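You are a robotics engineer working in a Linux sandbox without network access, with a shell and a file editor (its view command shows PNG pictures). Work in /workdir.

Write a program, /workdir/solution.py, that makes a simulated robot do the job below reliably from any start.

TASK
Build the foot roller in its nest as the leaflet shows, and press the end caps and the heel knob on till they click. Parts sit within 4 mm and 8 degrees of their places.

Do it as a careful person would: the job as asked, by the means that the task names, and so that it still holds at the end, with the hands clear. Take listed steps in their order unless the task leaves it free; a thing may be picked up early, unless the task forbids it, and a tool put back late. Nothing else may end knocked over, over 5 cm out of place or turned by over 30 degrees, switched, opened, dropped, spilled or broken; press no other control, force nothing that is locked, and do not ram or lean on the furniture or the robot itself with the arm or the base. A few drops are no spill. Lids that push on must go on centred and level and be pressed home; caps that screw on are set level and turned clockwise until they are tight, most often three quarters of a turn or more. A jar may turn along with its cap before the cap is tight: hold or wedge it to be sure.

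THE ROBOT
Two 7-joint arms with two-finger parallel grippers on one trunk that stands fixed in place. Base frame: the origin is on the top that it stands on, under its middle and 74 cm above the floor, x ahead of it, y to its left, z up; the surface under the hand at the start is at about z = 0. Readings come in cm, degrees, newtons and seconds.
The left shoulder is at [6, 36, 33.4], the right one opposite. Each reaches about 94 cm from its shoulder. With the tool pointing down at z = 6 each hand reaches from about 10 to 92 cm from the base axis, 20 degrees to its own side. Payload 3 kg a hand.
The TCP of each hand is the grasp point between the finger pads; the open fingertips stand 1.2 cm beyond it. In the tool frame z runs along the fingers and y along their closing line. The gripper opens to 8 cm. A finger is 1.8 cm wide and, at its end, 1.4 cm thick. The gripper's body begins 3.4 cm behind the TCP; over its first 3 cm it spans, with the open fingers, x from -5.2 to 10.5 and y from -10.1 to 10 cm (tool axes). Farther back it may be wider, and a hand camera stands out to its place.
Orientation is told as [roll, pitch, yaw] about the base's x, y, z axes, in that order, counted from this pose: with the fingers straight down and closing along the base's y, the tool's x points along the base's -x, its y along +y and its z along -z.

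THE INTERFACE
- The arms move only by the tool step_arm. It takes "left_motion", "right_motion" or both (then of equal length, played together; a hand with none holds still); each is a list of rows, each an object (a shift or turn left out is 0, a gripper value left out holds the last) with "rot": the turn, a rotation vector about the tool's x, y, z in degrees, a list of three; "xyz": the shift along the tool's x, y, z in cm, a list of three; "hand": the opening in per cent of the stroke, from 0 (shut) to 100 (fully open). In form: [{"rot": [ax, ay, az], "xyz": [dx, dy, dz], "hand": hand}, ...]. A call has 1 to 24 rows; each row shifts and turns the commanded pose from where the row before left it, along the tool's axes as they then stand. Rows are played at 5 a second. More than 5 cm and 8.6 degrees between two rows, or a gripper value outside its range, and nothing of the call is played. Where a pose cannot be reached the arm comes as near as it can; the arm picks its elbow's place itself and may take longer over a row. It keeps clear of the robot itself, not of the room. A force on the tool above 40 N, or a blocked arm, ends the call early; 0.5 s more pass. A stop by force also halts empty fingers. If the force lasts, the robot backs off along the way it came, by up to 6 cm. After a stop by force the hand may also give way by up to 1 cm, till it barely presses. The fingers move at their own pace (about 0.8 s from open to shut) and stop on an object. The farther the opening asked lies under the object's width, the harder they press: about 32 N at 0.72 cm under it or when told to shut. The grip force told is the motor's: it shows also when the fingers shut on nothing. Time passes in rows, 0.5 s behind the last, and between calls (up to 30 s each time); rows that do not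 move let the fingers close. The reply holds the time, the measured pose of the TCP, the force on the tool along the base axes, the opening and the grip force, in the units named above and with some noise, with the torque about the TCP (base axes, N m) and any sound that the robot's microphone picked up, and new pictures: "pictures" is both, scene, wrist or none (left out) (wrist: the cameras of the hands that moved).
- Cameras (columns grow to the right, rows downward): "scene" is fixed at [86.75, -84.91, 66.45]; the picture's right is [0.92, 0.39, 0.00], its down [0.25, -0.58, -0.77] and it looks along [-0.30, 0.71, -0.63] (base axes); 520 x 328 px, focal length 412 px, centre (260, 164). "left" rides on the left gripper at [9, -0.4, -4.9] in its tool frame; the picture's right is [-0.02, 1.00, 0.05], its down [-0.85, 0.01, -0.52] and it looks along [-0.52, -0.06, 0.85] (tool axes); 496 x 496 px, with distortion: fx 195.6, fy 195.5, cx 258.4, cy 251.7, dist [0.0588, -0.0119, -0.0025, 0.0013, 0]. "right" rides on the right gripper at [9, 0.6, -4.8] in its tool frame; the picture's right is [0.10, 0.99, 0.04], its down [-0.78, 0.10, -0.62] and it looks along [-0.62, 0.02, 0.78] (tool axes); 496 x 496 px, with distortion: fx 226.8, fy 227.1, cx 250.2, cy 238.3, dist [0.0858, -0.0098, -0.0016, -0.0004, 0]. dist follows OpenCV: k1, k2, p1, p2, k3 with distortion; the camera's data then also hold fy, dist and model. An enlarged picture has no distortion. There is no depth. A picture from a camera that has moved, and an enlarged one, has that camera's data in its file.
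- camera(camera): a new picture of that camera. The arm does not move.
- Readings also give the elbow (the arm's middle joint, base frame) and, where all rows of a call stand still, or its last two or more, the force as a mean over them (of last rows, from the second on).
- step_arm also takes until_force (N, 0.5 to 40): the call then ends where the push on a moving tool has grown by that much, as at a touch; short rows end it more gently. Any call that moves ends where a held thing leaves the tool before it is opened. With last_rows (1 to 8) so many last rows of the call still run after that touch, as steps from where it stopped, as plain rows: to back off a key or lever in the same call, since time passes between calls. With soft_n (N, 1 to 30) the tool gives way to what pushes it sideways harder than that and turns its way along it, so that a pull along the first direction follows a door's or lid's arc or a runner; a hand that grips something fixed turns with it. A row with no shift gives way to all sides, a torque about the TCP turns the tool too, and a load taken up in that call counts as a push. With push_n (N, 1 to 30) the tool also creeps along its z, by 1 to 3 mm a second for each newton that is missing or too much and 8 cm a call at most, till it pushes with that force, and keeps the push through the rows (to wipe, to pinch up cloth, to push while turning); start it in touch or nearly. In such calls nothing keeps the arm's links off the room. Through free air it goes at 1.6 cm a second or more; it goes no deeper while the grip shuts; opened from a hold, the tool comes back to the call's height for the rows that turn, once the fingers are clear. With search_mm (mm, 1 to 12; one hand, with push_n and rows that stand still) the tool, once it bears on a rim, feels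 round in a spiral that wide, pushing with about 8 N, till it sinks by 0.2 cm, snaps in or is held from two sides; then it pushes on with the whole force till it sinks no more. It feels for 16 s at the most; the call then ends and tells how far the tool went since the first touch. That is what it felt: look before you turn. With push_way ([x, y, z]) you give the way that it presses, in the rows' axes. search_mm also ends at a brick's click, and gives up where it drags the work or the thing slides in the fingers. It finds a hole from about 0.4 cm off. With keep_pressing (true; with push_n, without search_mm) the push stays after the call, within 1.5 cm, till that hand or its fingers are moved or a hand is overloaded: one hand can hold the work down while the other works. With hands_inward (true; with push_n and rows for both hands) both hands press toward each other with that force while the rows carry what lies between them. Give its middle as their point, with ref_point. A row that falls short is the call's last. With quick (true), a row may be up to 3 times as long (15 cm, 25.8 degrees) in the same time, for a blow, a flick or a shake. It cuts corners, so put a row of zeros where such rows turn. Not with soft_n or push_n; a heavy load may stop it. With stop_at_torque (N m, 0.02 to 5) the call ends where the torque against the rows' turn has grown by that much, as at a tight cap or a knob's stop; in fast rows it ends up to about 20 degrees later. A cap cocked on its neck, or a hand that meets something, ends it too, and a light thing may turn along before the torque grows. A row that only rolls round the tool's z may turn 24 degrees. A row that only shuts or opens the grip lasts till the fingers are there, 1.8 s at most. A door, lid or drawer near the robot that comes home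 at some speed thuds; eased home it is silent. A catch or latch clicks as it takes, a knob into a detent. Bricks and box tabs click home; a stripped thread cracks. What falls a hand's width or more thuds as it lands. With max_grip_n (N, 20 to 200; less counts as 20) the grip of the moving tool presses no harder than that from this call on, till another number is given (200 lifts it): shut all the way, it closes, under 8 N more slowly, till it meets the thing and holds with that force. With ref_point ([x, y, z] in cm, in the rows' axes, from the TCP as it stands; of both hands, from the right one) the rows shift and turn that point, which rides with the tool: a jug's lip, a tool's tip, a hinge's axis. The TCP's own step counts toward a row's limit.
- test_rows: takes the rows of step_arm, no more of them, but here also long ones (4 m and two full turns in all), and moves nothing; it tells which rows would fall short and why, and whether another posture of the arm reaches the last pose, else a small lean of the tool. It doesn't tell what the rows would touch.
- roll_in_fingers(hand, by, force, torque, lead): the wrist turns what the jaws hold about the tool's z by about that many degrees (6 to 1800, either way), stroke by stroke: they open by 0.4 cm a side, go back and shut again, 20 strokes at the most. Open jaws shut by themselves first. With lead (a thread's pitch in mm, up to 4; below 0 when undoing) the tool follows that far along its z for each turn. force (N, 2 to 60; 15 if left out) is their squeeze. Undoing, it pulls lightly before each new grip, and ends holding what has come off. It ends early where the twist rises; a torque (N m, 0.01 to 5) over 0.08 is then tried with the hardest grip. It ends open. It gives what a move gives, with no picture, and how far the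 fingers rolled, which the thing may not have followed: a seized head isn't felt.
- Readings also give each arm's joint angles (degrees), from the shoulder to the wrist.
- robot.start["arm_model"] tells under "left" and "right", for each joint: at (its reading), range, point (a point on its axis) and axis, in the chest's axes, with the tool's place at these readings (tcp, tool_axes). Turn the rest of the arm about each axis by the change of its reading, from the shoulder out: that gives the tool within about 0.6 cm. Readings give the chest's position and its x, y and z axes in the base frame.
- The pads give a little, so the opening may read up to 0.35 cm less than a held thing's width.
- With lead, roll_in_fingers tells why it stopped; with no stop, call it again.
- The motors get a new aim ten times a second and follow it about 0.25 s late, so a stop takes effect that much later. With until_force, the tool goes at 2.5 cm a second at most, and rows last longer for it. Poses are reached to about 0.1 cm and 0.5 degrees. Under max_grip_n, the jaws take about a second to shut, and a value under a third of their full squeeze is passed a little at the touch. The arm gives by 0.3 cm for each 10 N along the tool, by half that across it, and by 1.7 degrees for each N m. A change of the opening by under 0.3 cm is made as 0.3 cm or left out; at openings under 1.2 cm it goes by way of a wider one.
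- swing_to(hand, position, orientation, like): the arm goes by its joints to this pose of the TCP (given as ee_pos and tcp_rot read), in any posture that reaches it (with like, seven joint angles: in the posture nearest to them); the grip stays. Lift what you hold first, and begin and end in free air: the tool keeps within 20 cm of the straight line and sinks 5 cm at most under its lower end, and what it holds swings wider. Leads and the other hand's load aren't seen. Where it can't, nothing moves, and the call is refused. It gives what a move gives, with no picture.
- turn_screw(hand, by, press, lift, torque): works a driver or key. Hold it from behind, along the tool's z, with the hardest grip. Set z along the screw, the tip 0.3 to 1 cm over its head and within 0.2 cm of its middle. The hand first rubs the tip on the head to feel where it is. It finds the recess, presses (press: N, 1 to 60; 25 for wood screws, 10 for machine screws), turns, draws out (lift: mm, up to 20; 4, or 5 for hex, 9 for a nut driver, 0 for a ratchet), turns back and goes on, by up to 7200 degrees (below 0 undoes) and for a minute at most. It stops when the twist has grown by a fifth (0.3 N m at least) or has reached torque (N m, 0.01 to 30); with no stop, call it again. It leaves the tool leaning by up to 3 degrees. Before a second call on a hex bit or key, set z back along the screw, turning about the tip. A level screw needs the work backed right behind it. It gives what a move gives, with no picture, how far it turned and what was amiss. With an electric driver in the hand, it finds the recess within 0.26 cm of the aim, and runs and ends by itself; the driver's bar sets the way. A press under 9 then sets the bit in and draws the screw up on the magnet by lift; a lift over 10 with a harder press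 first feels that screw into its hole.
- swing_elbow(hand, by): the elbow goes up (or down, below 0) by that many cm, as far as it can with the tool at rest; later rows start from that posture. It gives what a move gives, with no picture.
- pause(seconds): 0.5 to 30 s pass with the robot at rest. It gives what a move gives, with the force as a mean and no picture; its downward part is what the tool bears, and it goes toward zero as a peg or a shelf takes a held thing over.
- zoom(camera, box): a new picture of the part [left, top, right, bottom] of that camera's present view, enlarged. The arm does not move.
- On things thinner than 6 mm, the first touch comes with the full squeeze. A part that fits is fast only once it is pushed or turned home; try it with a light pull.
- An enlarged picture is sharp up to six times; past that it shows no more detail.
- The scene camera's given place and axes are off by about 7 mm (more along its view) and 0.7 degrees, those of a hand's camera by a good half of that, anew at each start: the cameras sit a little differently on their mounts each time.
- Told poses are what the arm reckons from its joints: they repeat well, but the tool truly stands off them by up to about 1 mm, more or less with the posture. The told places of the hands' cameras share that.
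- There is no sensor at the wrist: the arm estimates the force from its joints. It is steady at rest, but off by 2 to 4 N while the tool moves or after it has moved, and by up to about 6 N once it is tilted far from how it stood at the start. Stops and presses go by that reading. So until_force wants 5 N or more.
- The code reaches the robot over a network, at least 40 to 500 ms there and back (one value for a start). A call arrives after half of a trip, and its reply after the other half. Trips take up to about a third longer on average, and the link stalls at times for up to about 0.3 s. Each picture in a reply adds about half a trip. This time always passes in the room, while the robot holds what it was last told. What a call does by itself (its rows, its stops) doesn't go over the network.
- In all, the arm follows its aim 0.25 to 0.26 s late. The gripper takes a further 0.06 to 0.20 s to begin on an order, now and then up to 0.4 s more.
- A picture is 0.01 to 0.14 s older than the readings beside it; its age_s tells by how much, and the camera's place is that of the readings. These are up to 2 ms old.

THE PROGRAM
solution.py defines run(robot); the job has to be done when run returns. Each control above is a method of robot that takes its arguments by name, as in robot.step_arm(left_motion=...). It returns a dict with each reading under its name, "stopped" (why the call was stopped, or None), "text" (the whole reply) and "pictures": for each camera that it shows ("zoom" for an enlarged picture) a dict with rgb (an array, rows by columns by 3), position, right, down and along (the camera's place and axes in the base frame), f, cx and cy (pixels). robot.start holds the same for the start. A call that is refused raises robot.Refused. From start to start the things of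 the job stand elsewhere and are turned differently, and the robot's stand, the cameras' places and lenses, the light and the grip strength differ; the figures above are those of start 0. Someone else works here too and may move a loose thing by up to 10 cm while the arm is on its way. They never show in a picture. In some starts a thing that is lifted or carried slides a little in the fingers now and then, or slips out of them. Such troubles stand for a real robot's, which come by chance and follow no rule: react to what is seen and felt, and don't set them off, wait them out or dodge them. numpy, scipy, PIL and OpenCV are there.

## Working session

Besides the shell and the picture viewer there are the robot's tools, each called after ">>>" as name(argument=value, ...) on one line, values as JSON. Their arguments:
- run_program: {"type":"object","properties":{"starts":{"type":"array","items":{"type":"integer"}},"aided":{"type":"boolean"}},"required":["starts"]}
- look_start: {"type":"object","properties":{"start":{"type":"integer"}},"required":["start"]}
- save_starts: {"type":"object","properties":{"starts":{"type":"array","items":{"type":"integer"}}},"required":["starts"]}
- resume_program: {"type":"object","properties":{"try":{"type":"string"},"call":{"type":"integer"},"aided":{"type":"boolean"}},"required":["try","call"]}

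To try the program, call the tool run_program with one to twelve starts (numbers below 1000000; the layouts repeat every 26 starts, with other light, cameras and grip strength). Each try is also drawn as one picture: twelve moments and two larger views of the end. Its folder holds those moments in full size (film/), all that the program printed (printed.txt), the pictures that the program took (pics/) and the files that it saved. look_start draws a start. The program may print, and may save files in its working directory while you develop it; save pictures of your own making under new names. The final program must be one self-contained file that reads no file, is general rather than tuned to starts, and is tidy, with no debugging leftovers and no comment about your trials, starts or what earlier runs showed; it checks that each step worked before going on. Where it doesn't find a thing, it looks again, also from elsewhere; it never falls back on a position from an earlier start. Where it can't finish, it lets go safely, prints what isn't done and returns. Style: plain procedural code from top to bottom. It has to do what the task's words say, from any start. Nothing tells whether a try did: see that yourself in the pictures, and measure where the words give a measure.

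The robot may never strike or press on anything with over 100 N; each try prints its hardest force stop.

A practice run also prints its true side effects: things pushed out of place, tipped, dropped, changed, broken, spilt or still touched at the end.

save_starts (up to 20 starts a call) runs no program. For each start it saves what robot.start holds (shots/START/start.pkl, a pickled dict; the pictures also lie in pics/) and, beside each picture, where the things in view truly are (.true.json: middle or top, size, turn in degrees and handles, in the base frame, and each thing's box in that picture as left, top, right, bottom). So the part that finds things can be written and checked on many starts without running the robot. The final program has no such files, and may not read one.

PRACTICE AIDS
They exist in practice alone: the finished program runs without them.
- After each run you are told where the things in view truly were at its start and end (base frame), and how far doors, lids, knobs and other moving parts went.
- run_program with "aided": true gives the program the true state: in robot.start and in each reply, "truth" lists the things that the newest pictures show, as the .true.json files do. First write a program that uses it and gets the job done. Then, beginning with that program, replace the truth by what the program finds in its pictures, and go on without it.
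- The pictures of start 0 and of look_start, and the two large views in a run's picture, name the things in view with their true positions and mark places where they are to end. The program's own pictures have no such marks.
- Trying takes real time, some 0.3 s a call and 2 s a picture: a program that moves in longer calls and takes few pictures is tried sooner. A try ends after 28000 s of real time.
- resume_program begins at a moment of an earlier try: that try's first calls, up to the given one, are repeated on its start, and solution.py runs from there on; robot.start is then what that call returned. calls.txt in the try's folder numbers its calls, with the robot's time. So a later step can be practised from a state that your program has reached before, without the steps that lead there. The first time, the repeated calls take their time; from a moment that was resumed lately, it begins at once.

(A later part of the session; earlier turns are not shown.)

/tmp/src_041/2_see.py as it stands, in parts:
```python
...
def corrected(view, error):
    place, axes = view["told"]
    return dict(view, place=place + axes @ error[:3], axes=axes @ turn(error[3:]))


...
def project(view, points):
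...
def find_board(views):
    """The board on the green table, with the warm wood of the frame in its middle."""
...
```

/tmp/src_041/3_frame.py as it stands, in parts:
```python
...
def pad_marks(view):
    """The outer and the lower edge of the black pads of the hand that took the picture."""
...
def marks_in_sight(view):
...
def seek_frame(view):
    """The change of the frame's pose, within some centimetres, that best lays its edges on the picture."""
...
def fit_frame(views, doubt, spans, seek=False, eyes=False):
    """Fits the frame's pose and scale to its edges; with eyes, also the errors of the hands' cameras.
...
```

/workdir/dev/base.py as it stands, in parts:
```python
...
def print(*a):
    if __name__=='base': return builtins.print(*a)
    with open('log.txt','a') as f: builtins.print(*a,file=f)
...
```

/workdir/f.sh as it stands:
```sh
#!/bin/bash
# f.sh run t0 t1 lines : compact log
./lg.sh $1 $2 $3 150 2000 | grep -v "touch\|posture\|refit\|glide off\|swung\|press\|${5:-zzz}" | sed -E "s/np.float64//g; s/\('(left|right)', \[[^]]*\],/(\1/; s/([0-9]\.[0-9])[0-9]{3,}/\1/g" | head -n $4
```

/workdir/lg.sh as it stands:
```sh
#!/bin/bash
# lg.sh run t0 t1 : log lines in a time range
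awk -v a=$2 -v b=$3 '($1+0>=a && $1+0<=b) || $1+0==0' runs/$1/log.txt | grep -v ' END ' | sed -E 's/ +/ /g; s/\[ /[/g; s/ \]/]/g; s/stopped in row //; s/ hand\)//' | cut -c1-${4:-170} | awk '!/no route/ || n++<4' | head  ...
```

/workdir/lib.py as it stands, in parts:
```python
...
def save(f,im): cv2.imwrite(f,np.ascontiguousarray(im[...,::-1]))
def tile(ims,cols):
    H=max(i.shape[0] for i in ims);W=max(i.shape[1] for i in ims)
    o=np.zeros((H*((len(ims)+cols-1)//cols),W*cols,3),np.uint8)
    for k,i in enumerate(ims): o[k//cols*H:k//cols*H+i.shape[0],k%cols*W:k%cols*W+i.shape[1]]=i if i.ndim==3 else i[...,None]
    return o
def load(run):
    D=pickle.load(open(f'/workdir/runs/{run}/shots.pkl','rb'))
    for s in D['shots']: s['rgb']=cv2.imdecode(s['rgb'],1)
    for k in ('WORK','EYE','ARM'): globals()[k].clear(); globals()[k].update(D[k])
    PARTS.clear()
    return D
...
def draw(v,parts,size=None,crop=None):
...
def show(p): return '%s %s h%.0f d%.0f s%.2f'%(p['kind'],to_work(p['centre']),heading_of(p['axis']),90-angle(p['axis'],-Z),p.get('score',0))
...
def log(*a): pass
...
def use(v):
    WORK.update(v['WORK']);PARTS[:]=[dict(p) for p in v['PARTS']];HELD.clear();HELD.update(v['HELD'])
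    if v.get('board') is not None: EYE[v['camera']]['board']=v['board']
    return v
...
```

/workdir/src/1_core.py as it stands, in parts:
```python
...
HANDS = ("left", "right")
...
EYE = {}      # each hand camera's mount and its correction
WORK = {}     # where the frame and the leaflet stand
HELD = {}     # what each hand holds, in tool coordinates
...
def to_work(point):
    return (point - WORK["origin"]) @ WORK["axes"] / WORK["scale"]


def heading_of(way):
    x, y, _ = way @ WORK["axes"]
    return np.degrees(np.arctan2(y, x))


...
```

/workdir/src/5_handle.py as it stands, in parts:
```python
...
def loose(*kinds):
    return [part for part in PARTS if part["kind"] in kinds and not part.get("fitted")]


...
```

```bash
cd /workdir && ./odd.sh 043_start132 043_start136 043_start138 043_start140; grep -E 'axle|tip|pushed|LOST|frame|no route|would|blocked' runs/043_start117/log.txt | grep -v survey | sed 's/\[ */[/g; s/  */ /g' | cut -c1-175 | head -70
```

```text
== 043_start132 snaps 4 grips 20 closes 22 lowered 12 pushed 3 surveys 15 F 32.7
97.9 swung right [-26. 33. 54. 124. -3. 37. -180.] [-3. 23. 31. 123. 22. 39. -197.]
418.6 inspect axle 0.5 [-0.14 0.03 0.24] [2.1 -0. 8.5] guess err [0.01 0.03 -0.07 2.17 90. ] 1.91
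468.5 close right teal [-14.03 -26.78 1.7 ] h88 d0 s0.54 err [-0.03 0.06 -0.07 1.67 90. ]
1093.2 posture right [68. 40. -0. 100. -0. 40. 103.] [84. 42. -18. 99. 18. 42. 92.] [0.02 -0. -0. ] 0.15
== 043_start136 snaps 4 grips 23 closes 25 lowered 13 pushed 3 surveys 15 F 28.9
159.2 swung right [-76. 15. 55. 132. 15. 48. 60.] [-56. 11. 35. 132. 23. 50. 54.]
397.3 inspect axle 0.73 [-0.1 0. 0.15] [0.3 0. 1.3] guess err [-0.11 0.07 -0.73 27.9 95. ] 2.07
399.1 tip 0 [0.03 0. -1.3 ] 0.52 err [0.01 -0.04 0.04 24.99 95. ]
536.0 !! stopped in row 1 (right hand): the held thing left the tool; the commanded pose is now the measured one
537.7 !! stopped in row 1 (right hand): the held thing left the tool; the commanded pose is now the measured one
537.7 LOST right brown [-0.43 -25.68 6.97]
568.1 !! stopped in row 5 (right hand): the held thing left the tool; the commanded pose is now the measured one
569.8 !! stopped in row 5 (right hand): the held thing left the tool; the commanded pose is now the measured one
569.8 LOST right brown [-0.49 -26.11 6.29]
655.5 !! stopped in row 4 (right hand): the held thing left the tool; the commanded pose is now the measured one
657.2 !! stopped in row 4 (right hand): the held thing left the tool; the commanded pose is now the measured one
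657.2 LOST right teal [-2.31 -31.31 8.43]
761.5 inspect axle 0.74 [-0.06 0.02 0.16] [0.1 0. 0.7] guess err [-0.16 0.05 -0.44 -16.2 94. ] 2.07
763.2 tip 0 [-0.03 0. -0.91] 0.58 err [0.06 -0.01 0.04 -16.3 94. ]
954.7 lowered -4.37 [-5.98 -4.33 6.12] [-0.4 0.1 2.9]
1109.2 swung left [14. -44. -51. 148. -35. 68. -16.] [-32. -28. -9. 150. -5. 58. -41.]
== 043_start138 snaps 4 grips 19 closes 19 lowered 12 pushed 3 surveys 12 F 25.9
286.5 inspect teal 0.79 [-0.55 -0.01 -0. ] [0.1 -0. 5.5] guess err [0.36 -0.02 0.09 -21.8 91. ] 3.3
418.8 inspect axle 0.61 [-0.08 0.01 0.08] [3.3 -0. 9.8] guess err [0.08 -0.07 0.03 0.4 90. ] 2.01
718.6 inspect axle 0.66 [-0.1 0.01 0.14] [3.1 0. 9.4] guess err [-0.02 0.09 -0.02 2.12 90. ] 2.01
== 043_start140 snaps 4 grips 20 closes 20 lowered 12 pushed 3 surveys 12 F 28.2
101.8 swung right [-32. 31. 57. 127. -1. 34. -179.] [-6. 20. 31. 126. 25. 37. -196.]
349.9 inspect brown 0.82 [-0.31 -0.02 0.06] [-0. 0. 2.2] guess err [0.18 0.02 0.05 1.19 90. ] 3.43
706.8 tip 0 [-0.24 -0. -1.3 ] -0.0 err [-0.17 0.06 -0.69 0.11 90. ]
708.3 tip 5 [0.03 0. 0.29] -0.0 err [0.07 0.13 -0.53 -48.84 85. ]
710.1 tip -5 [0.15 0. -1.3 ] -0.0 err [0.09 0.1 0.02 51.59 95. ]
1166.1 swung left [-3. -28. 52. 159. 25. 68. -14.] [12. -22. 37. 160. 17. 64. -7.]
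 107.6 frame 0.82 12 [60.66 -10.06 0.01] 7.78 100.94 [0.55 0.01 0.44 -0.08 -1.49 1.95] [0.52 0.2 0.76 0.72 -1.46 1.83]
 148.9 axle [-17.9 12.4 1.24] h91 d0 s0.81
 148.9 axle [-10.17 12.47 1.23] h90 d1 s0.80
 148.9 axle [-14.01 12.44 1.25] h91 d-0 s0.76
 531.1 fetch axle [-10.04 12.52 1.24] h90 d0 s0.79 ('left', [22, 30, 18, 120, -23, 40, -204], [-0.0, 0.16, -0.99], 2.57) None 1.3
 548.7 close left axle [-9.76 12.31 1.23] h90 d-0 s0.74 err [0.25 -0.03 0.24 -2.33 90. ]
 567.7 inspect axle 0.81 [-0.25 0.07 0.28] [0.3 -0. 1.8] guess err [-0.05 -0.09 -0.28 1.67 90. ] 2.02
 569.3 tip 0 [-0.57 0. 0.05] 0.83 err [-0.24 -0.32 -0.06 0.06 91. ]
 573.8 pushed [0. 0. 0.] [6.03 23.58 2.89] [-0.18 -0.58 -2. ]
 578.9 pushed [0. 0. 0.25] [5.94 23.55 3.2 ] [0.52 1.54 -0.4 ]
 584.0 pushed [0. 0. -0.25] [6.01 23.56 2.66] [0.12 1.6 -0.7 ]
 586.5 tip 0 [-0.21 0. 0.11] 0.84 err [-0.2 -0.34 -0.04 -2.45 90. ]
 590.7 pushed [0. 0. 0.] [6. 23.54 2.92] [1.42 -0.7 -2. ]
 595.8 pushed [0.25 0. 0. ] [6.33 23.55 2.98] [0.86 -0.32 -0.9 ]
 600.8 pushed [-0.25 0. 0. ] [5.67 23.52 2.96] [0.58 0.52 -0.7 ]
 603.4 tip 0 [-0.06 -0. 0.08] 0.84 err [-0.22 -0.36 0.05 -3.26 90. ]
 607.8 pushed [0. 0. 0.6] [5.98 23.54 3.61] [1.26 -0.38 -0.3 ]
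 620.1 inspect axle 0.88 [0.14 0.01 -0.15] [-0.2 0. -1.3] guess err [-0.38 -0.25 0.14 6.17 93. ] 2.02
 628.3 let go axle [1.71 15.19 1.14] h90 d2 s0.88
 672.1 fetch axle [1.48 14.86 1.11] h91 d3 s0.79 ('left', [51, 38, -22, 109, 22, 37, 114], [0.0, 0.0, -1.0], 3.52) None 1.35
 687.4 close left axle [1.82 14.99 1.1 ] h90 d3 s0.74 err [0.28 0. 0.2 11.13 93. ]
 707.3 inspect axle 0.88 [-0.08 0.04 0.1 ] [-0. 0. -0.6] guess err [-0.01 -0.1 -0.21 -1.02 90. ] 2.02
 709.0 tip 0 [-0.36 -0. -0.1 ] 0.82 err [-0.31 -0.01 0.1 -2.78 90. ]
 712.9 pushed [0. 0. 0.] [6.03 23.96 2.96] [0.08 0.59 -0.8 ]
 717.5 pushed [0. 0. 0.25] [6. 23.98 3.13] [1.51 0.7 -0.8 ]
 721.9 pushed [0. 0. -0.25] [6.01 23.97 2.75] [1.39 2.03 -0.7 ]
 724.3 tip 0 [-0.24 -0. 0.14] 0.84 err [-0.26 -0.01 0.1 -4.94 89. ]
 728.3 pushed [0. 0. 0.] [6.01 23.94 2.96] [2.48 -1.05 -1.1 ]
 732.7 pushed [0.25 0. 0. ] [6.28 23.95 2.91] [1.49 -0.91 0.1 ]
 737.3 pushed [-0.25 0. 0. ] [5.67 23.92 2.96] [1.91 0.65 -1.6 ]
 739.7 tip 0 [-0.09 0. 0.2 ] 0.86 err [-0.3 -0.07 0.06 -7.34 89. ]
 743.7 pushed [0. 0. 0.6] [5.99 23.94 3.56] [1.21 1.45 -1.5 ]
 755.1 inspect axle 0.94 [-0.11 0.05 -0.03] [-0. -0. -1.] guess err [-0.01 -0.26 -0.01 8.97 92. ] 2.02
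 763.4 let go axle [1.94 14.95 1.52] h90 d3 s0.94
 803.6 fetch axle [1.74 14.68 1.1 ] h90 d3 s0.78 ('right', [34, 41, 2, 100, 12, 35, -72], [0.0, 0.16, -0.99], 3.52) [-2. 28. 1.23] 1.85
 827.6 close right axle [2.07 15.11 1.15] h91 d2 s0.57 err [0.09 0.25 0.28 21.07 93. ]
 847.4 inspect axle 0.74 [-0.38 0.05 0.15] [1.2 -0. 4.9] guess err [-0.23 -0.18 -0.29 73.72 93. ] 1.99
 855.1 let go axle [-1.88 27.99 1.14] h-90 d2 s0.74
 857.1 fetch axle [-1.88 27.99 1.14] h-90 d2 s0.74 ('left', [18, 23, 3, 135, 21, 19, -81], [0.0, -0.16, -0.99], 3.52) None 1.4
 882.8 close left axle [-1.63 28.57 1.11] h-92 d3 s0.83 err [-0.17 0.09 0.14 14.26 93. ]
 893.8 inspect axle 0.84 [-0.24 0.07 0.16] [0.4 -0. 1.9] guess err [0.05 -0.18 -0.16 -3.32 90. ] 2.02
 895.4 tip 0 [-0.36 -0. 0.02] 0.78 err [-0.31 -0.09 0.13 -4.57 90. ]
 899.3 pushed [0. 0. 0.] [6.07 23.91 3.02] [2.81 0.62 -0.5 ]
 903.9 pushed [0. 0. 0.25] [6.09 23.88 3.12] [1.4 -0.8 -1.2]
 908.5 pushed [0. 0. -0.25] [5.97 23.89 2.72] [1.78 -0.25 -1.1 ]
 910.9 tip 0 [-0.33 0. 0.14] 0.83 err [-0.22 -0.06 0.12 -5.33 89. ]
 914.8 pushed [0. 0. 0.] [6.01 23.88 2.94] [0.34 -0.45 -1. ]
 919.4 pushed [0.25 0. 0. ] [6.2 23.89 2.95] [-0.22 -0.88 -1. ]
 923.9 pushed [-0.25 0. 0. ] [5.75 23.85 2.92] [1.48 1.21 0.7 ]
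 926.2 tip 0 [-0.09 0. 0.17] 0.83 err [-0.25 -0.11 0.07 -6.35 89. ]
 930.2 pushed [0. 0. 0.6] [6.05 23.85 3.54] [0.83 0.9 -1. ]
 943.2 inspect axle 0.88 [0.02 0.02 0.01] [-0.1 -0. -0.3] guess err [-0.11 -0.28 -0.05 4.79 93. ] 2.02
 950.5 let go axle [2.1 15.13 1.22] h90 d3 s0.88
1516.5 fetch axle [1.69 14.74 1.11] h89 d3 s0.82 ('right', [34, 41, 2, 100, 12, 35, -71], [0.0, 0.16, -0.99], 3.52) [2. -14. 1.23] 1.7
1539.5 close right axle [2.04 15.12 1.15] h90 d2 s0.74 err [0.23 0.25 0.32 2.87 93. ]
1557.8 inspect axle 0.58 [-0.49 0.06 0.29] [1.4 0. 5.3] guess err [-0.19 -0.22 -0.25 4.02 93. ] 1.99
1565.1 let go axle [2.03 -14.01 1.19] h180 d2 s0.58
1567.0 fetch axle [-14. 12.54 1.24] h90 d0 s0.79 ('left', [30, 26, 13, 126, -19, 37, -204], [0.0, 0.16, -0.99], 2.37) None 1.22
1593.7 close left axle [-13.71 12.2 1.24] h89 d-0 s0.75 err [0.19 0. 0.23 -2.01 90. ]
1612.4 inspect axle 0.85 [-0.18 0.03 0.2 ] [0.2 -0. 1.1] guess err [-0.09 -0.1 -0.55 -14.78 93. ] 2.04
1614.2 tip 0 [-0.21 0. -0.85] 0.83 err [-0.28 -0.11 0.13 -13.59 92. ]
1618.1 pushed [0. 0. 0.] [5.93 23.78 2.91] [1.78 0.45 -0.3 ]
1622.8 pushed [0. 0. 0.25] [6.14 23.78 3.23] [2.09 -0.2 -0.6 ]
1627.6 pushed [0. 0. -0.25] [5.96 23.75 2.63] [0.81 1.4 -0.5 ]
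1630.0 tip 0 [-0.39 -0. 0.26] 0.84 err [-0.29 -0.09 0.1 3.97 89. ]
1634.0 pushed [0. 0. 0.] [5.97 23.74 2.94] [1.91 0.64 0.3 ]
1638.8 pushed [0.25 0. 0. ] [6.27 23.77 2.95] [1.36 1.02 -1.6 ]
1643.7 pushed [-0.25 0. 0. ] [5.75 23.75 3. ] [2.04 0.82 -0.3 ]
1646.1 tip 0 [-0.09 -0. 0.08] 0.84 err [-0.26 -0.14 0.1 -0.99 90. ]
1650.3 pushed [0. 0. 0.6] [5.95 23.74 3.47] [1.94 0.13 0. ]
```

```bash
cd /workdir && head -12 runs/043_start117/log.txt | cut -c1-200; grep -h ' frame ' runs/0[34]*/log.txt | awk '{print $3}' | sort | uniq -c | tr '\n' ';'; echo; grep refit runs/043_start117/log.txt | head -8; ls runs/043_start117/pics | head -30 | tr '\n' ' '; cat runs/043_start117/pics/$(ls runs/043_start117/pics | grep zoom | grep json | head -1) | head -c 900; echo; ./f.sh 043_start133 1000 1600 30
```

```text
 107.6 frame 0.82 12 [ 60.66 -10.06   0.01] 7.78 100.94 [ 0.55  0.01  0.44 -0.08 -1.49  1.95] [ 0.52  0.2   0.76  0.72 -1.46  1.83]
 136.7 survey left ('axle', 'knob', 'cap') (-8, 21) [('axle', 3), ('knob', 0), ('cap', 2)]
 148.9 survey left ('knob', 'cap') (-4, 39) [('knob', 1), ('cap', 3)]
 148.9     axle [-17.9   12.4    1.24] h91 d0 s0.81
 148.9     axle [-10.17  12.47   1.23] h90 d1 s0.80
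 148.9     axle [-14.01  12.44   1.25] h91 d-0 s0.76
 148.9     knob [-8.95 44.2   1.27] h-170 d17 s0.97
 148.9     cap [-7.04 34.82  1.09] h90 d-1 s0.97
 148.9     cap [ 4.5  34.96  1.08] h-86 d-1 s0.91
 148.9     cap [-1.16 36.22  1.09] h-95 d-0 s0.89
 162.9 survey right ('brown', 'teal') (-4, -25) [('brown', 6), ('teal', 6)]
 162.9 fetch brown [ -6.36 -19.58   1.71] h89 d-2 s0.73 ('right', [6, 22, 0, 134, 0, 24, -90], [0.0, 0.0, -1.0], 4.83) None 0.89
      1 0.82;      1 0.91;      2 0.92;      4 0.95;      3 0.96;      8 0.97;     14 0.98;      7 0.99;
 197.8    refit 0.44 [-0.02 -0.05 -0.03] -0.61
 260.8    refit 0.83 [-0.08  0.31  0.26] -0.03
 304.0    refit 0.45 [0.04 0.11 0.23] 0.72
 359.3    refit 0.91 [0.05 0.43 0.34] -0.17
 420.8    refit 0.94 [-0.12 -0.38 -0.1 ] -0.12
 491.2    refit 0.89 [0.16 0.41 0.09] 0.03
 512.3    refit 0.95 [-0.15 -0.39 -0.08] 0.01
 654.8    refit 0.95 [ 0.03 -0.07 -0.02] 0.19
000_left.json 000_left.png 000_right.json 000_right.png 000_scene.json 000_scene.png 010_zoom.json 010_zoom.png 015_zoom.json 015_zoom.png 018_zoom.json 018_zoom.png 022_zoom.json 022_zoom.png 025_zoom.json 025_zoom.png 036_zoom.json 036_zoom.png 050_zoom.json 050_zoom.png 061_zoom.json 061_zoom.png 064_zoom.json 064_zoom.png 068_zoom.json 068_zoom.png 071_zoom.json 071_zoom.png 076_zoom.json 076_zoom.png {"position": [58.43, -9.64, 23.4], "right": [0.5656, -0.8242, -0.0285], "down": [-0.8085, -0.561, 0.1777], "along": [-0.1624, -0.0773, -0.9837], "f": 310.4, "cx": 231.0, "cy": 322.8, "age_s": 0.032}
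1002.4 survey right ('brown', 'teal') (-4, -25) [('brown', 0), ('teal', 0)]
1006.0 review right []
1018.8 survey left ('axle', 'knob', 'cap') (-8, 21) [('axle', 1), ('knob', 1), ('cap', 3)]
1018.8 fetch axle [-19.44 12.33 1.12] h90 d2 s0.93 None None 9.08
1034.2 survey left ('brown', 'teal') (-6.0, 0) [('brown', 2), ('teal', 2)]
1051.4 survey right ('brown', 'teal') (-4, -25) [('brown', 2), ('teal', 2)]
1051.4 fetch brown [-3.96 -4.25 4.84] h90 d17 s0.52 (left [0.0, 0.0, -1.0], 5.17) [2. 15. 1.84] 1.88
1068.6 close left brown [-4.8 -4.39 4.16] h91 d2 s0.44 err None
1082.8 survey right ('brown',) ((-3.9), (-4.2)) [('brown', 2)]
1082.8 fetch teal [-6.04 1.41 4.24] h90 d3 s0.62 (left [0.0, 0.0, -1.0], 4.72) [2. 15. 1.8] 2.55
1106.2 close left teal [-5.98 1.09 3.22] h91 d17 s0.52 err [-0.02 -0.51 0.48 0.71 90.]
1106.2 fetch teal [-5.98 1.09 3.22] h91 d17 s0.52 (left [0.0, 0.0, -1.0], 4.72) [2. 15. 1.8] 1.75
1110.2 close left teal [-5.99 1.17 3.19] h91 d18 s0.52 err [-0.03 -0.43 0.45 1.29 90.]
1116.4 grip 3.36 3.32 29.1 [2.3 0.6 -0.2] [-0.01 -0.07 -0.09]
1126.7 inspect teal 0.25 [-0.04 -0.02 0.02] [0.5 0. 1.5] guess err [0.32 0.03 -0.45 71.94 72.] 3.36
1133.7 let go teal [2.03 14.98 2.36] h-90 d0 s0.52
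1135.4 fetch brown [-6.06 -4.45 2.84] h90 d3 s0.62 (left [0.0, 0.0, -1.0], 4.8) [2. 22. 1.84] 1.05
1146.6 close left brown [-6.1 -3.4 3.21] h90 d-36 s0.41 err [-0.05 1.03 0.47 0.2 90.]
1164.7 survey right ('brown',) ((-6.0), (-4.4)) [('brown', 2)]
1164.7 fetch brown [-6.23 3.94 4.74] h91 d-26 s0.59 (right [0.0, 0.0, -1.0], 4.8) [2. 22. 1.84] 3.46
1184.2 close right brown [-6.02 4.28 2.68] h90 d-3 s0.63 err [-0.02 -0.01 -0.05 0.21 90.]
1184.2 fetch brown [-6.08 -4.41 2.83] h90 d2 s0.65 (left [0.0, 0.0, -1.0], 4.8) [2. 22. 1.84] 1.15
1206.0 close left brown [-6.06 -4.67 2.86] h90 d0 s0.40 err [-0.02 -0.24 0.13 0.19 90.]
1212.9 grip 3.34 3.4 28.2 [1.3 1.2 0.9] [-0.03 -0.03 0.04]
1218.8 inspect brown 0.82 [-0.34 0. 0.11] [0.2 0. 3.5] guess err [0.28 0.07 -0.04 -9.21 90.] 3.34
1225.5 let go brown [2.05 21.89 1.75] h90 d0 s0.82
1227.0 fetch teal [-6. -1.31 2.78] h89 d-4 s0.69 (left [0.0, 0.0, -1.0], 4.72) [-2. 28. 1.8] 1.61
1232.5 close left teal [-6.01 -1.47 2.72] h90 d-7 s0.51 err [0.03 -0.09 -0.02 -0.12 90.]
1239.3 grip 3.36 3.32 29.4 [1.2 0.3 0.5] [0.06 -0.04 0.06]
1245.4 inspect teal 0.61 [-0.34 0.01 0.09] [-0.1 -0. 6.] guess err [0.04 0.05 0.05 23.43 83.] 3.36
```

```bash
cd /workdir && cat > /tmp/l.py <<'E'
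exec(open('lib.py').read())
D=load('043_start133')
v=[s for s in D['shots'] if s['tag']=='survey' and abs(s['t']-1018.8)<1][0];use(v)
print([show(p) for p in loose('axle')], to_work(WORK['leaflet'][0]), heading_of(WORK['leaflet'][1][:,0]), WORK['origin'], -heading_of(X))
im=cv2.imread(sorted(glob.glob('runs/043_start133/film/*.png'))[-1])[...,::-1]
save('v/a.png',tile([cv2.resize(draw(v,loose('axle')),(640,640),interpolation=cv2.INTER_AREA),cv2.resize(im,(1024,640))],2))
E
python3 /tmp/l.py; grep -n 'def small' -A8 lib.py
```

```text
['axle [-19.44  12.33   1.12] h90 d2 s0.93'] [-25.26  -0.93  -0.47] -11.074325546639594 [53.34 -4.29  0.47] 41.074325546639585
43:def small(v,parts,size=248): return label(cv2.resize(draw(v,parts),(size,size),interpolation=cv2.INTER_AREA),'%s %.0f'%(v['tag'],v.get('t',0)))
44-def mid(p): return p['centre']+(p['axis']*7.88*WORK['scale'] if p['kind']=='axle' else 0)
45-_l14=load14
46-def load14(n):
47-    D=_l14(n);note_board_colour([v for v in D['shots'] if v['tag'] in('frame','start')]);return D
```

View /workdir/v/a.png

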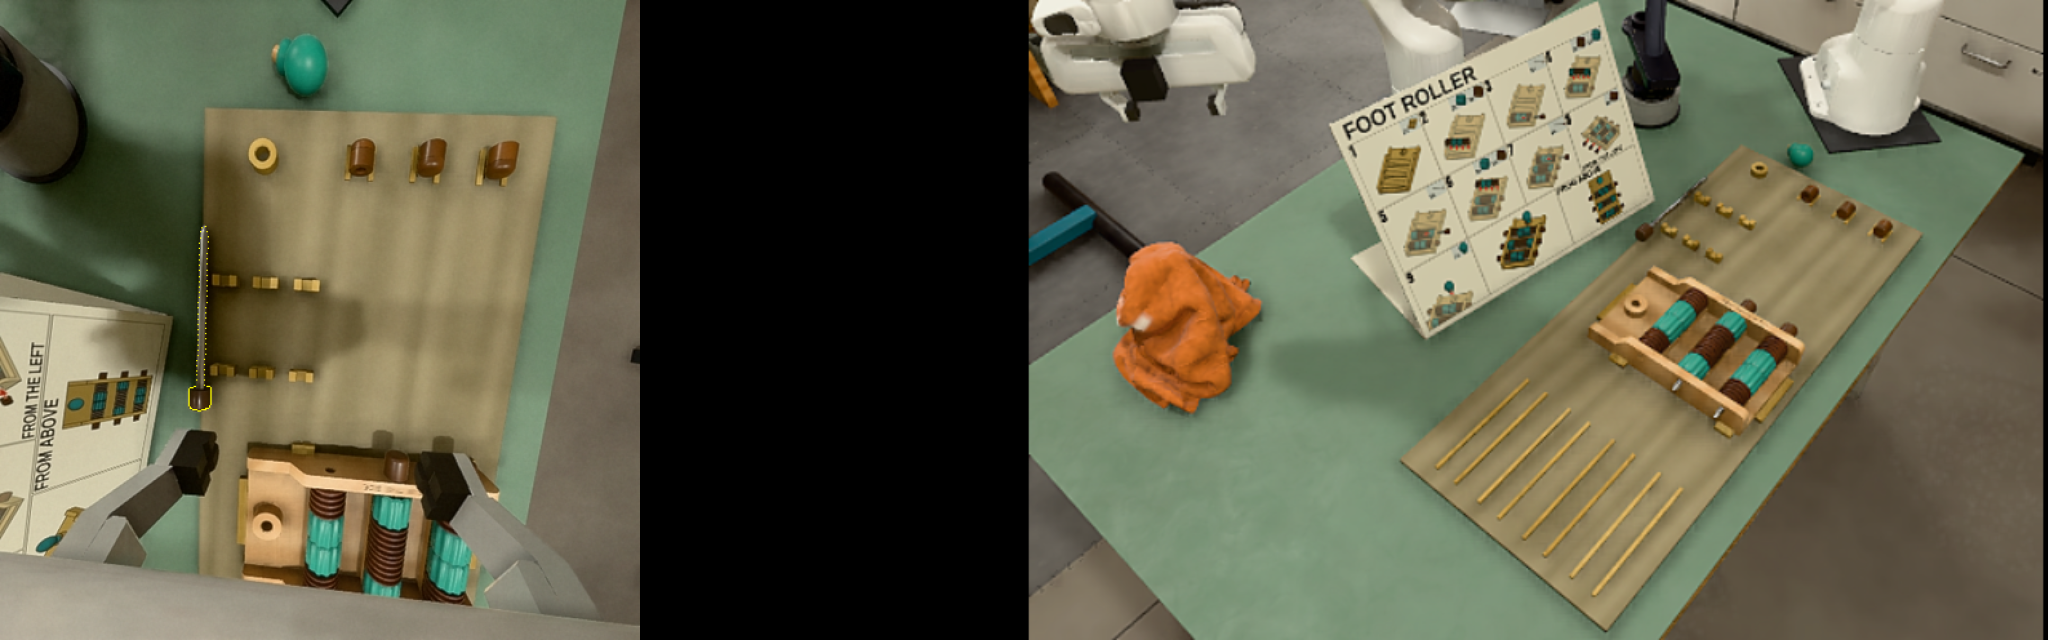

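```bash
cd /workdir && cat > dev/cal.py <<'E'
exec(open('lib.py').read())
import json,os
def cal_views(run):
    """the overview and the calibration views of a run; resets the cameras' errors"""
    D=load(run);HELD.clear()
    fin={h:EYE[h]['error'].copy() for h in HANDS}
    W=[s for s in D['shots'] if s['tag']=='survey'][0]['WORK']
    for h in HANDS: EYE[h]['error']=np.zeros(6)
    over=[s for s in D['shots'] if s['tag']=='start']
    n=int([l for l in open(f'runs/{run}/log.txt') if ' frame ' in l][0].split()[3])
    views=[]
    for f in sorted(glob.glob(f'runs/{run}/pics/*_zoom.json'),key=lambda f:int(os.path.basename(f).split('_')[0]))[:n]:
        p=json.load(open(f));p['rgb']=np.ascontiguousarray(cv2.imread(f[:-4]+'png')[...,::-1])
        axes=Rotation.from_matrix(np.c_[p["right"],p["down"],p["along"]]).as_matrix();place=np.array(p['position'])
        views.append(dict(p,told=(place,axes),place=place,axes=axes))
    assert n==12
    for i,v in enumerate(views):
        h=HANDS[i//6];A=v['axes']@EYE[h]['axes'].T
        v.update(camera=h,hands={h:(v['place']-A@EYE[h]['place'],A,8.0)})
    return over,views,W,fin
def marked(v,size=400):
    v=corrected(v,EYE[v['camera']]['error']);im=v['rgb'].copy()
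    for u in project(v,np.r_[marks_in_sight(v)[0],pad_marks(v)[0]]): cv2.circle(im,tuple(np.round(u).astype(int)),1,(0,0,255),-1)
    return cv2.resize(im,(size,size),interpolation=cv2.INTER_AREA)
E
cat > /tmp/l.py <<'E'
exec(open('dev/cal.py').read())
over,views,W,fin=cal_views('043_start117')
find_board(over);print('board',WORK['origin'],-heading_of(X))
for v in views: print(seek_frame(v))
for i,s in enumerate((0.5,0.35,0.25,0.2,0.15,.5,.35,.25,.15,.5,.35,.25,.15)):
    sh=fit_frame(views,[3,3,1,3,.04],(s,),i==0,True)
    print(s,round(sh,2),WORK['origin'],round(-heading_of(X),2),round(WORK['scale'],3),EYE['left']['error'],EYE['right']['error'])
    if i==4: save('v/a.png',tile([marked(v) for v in views],4))
E
python3 /tmp/l.py
```

```text
board [60.39 -9.64  0.5 ] 9.999999999999998
[ 0.46 -0.25  0.46  0.    0.  ]
[ 0.17  0.05 -0.38  0.    0.  ]
[-0.19 -0.34 -0.35  0.    0.  ]
[-0.06 -0.62 -0.41  0.    0.  ]
[ 0.45 -0.52  0.46  0.    0.  ]
[ 0.43 -0.53 -0.38  0.    0.  ]
[0.67 0.42 0.35 0.   0.  ]
[0.32 0.2  0.38 0.   0.  ]
[-0.56 -0.16  0.36  0.    0.  ]
[ 0.16 -1.    0.38  0.    0.  ]
[ 0.45 -0.27  0.46  0.    0.  ]
[ 0.57 -0.72  0.38  0.    0.  ]
0.5 0.93 [60.71 -9.94 -0.03] 10.14 1.029 [ 0.09  0.02 -0.07 -0.39 -0.    0.05] [ 0.14 -0.08  0.48  0.01 -0.03  0.08]
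0.35 0.83 [ 60.67 -10.05  -0.01] 7.83 1.014 [ 0.55  0.02  0.34 -0.09 -1.48  1.91] [ 0.52  0.16  0.74  0.64 -1.44  1.84]
0.25 0.82 [ 60.67 -10.08  -0.02] 7.36 1.012 [ 0.65  0.05  0.4   0.02 -1.81  2.21] [ 0.61  0.2   0.78  0.76 -1.75  2.25]
0.2 0.82 [ 60.67 -10.08  -0.01] 7.4 1.012 [ 0.64  0.05  0.4   0.02 -1.8   2.2 ] [ 0.59  0.22  0.77  0.78 -1.7   2.2 ]
0.15 0.82 [ 60.67 -10.09  -0.02] 7.32 1.012 [ 0.66  0.05  0.4   0.02 -1.85  2.25] [ 0.6   0.23  0.76  0.79 -1.75  2.26]
0.5 0.89 [60.64 -9.99  0.03] 9.19 1.001 [ 0.26 -0.08  0.53 -0.35 -0.56  0.65] [ 0.26 -0.04  1.    0.31 -0.57  1.04]
0.35 0.95 [60.62 -9.95  0.05] 10.23 0.997 [ 0.07 -0.09  0.57 -0.44  0.1  -0.03] [ 0.07 -0.2   1.09 -0.01  0.09  0.07]
0.25 0.96 [60.62 -9.95  0.05] 10.27 0.997 [ 0.06 -0.09  0.58 -0.44  0.13 -0.06] [ 0.06 -0.2   1.1  -0.02  0.12  0.03]
0.15 0.96 [60.62 -9.95  0.05] 10.23 0.997 [ 0.07 -0.09  0.58 -0.45  0.11 -0.04] [ 0.07 -0.2   1.1  -0.04  0.11  0.04]
0.5 0.94 [60.62 -9.94  0.05] 10.3 0.997 [ 0.06 -0.09  0.57 -0.44  0.16 -0.08] [ 0.06 -0.19  1.09  0.    0.14  0.02]
0.35 0.95 [60.62 -9.95  0.05] 10.28 0.997 [ 0.06 -0.09  0.57 -0.44  0.14 -0.07] [ 0.06 -0.2   1.1  -0.01  0.13  0.02]
0.25 0.96 [60.62 -9.95  0.05] 10.27 0.997 [ 0.06 -0.09  0.58 -0.44  0.13 -0.06] [ 0.06 -0.2   1.1  -0.03  0.12  0.03]
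0.15 0.96 [60.62 -9.95  0.05] 10.23 0.997 [ 0.07 -0.09  0.58 -0.45  0.11 -0.04] [ 0.07 -0.2   1.1  -0.04  0.11  0.04]
```

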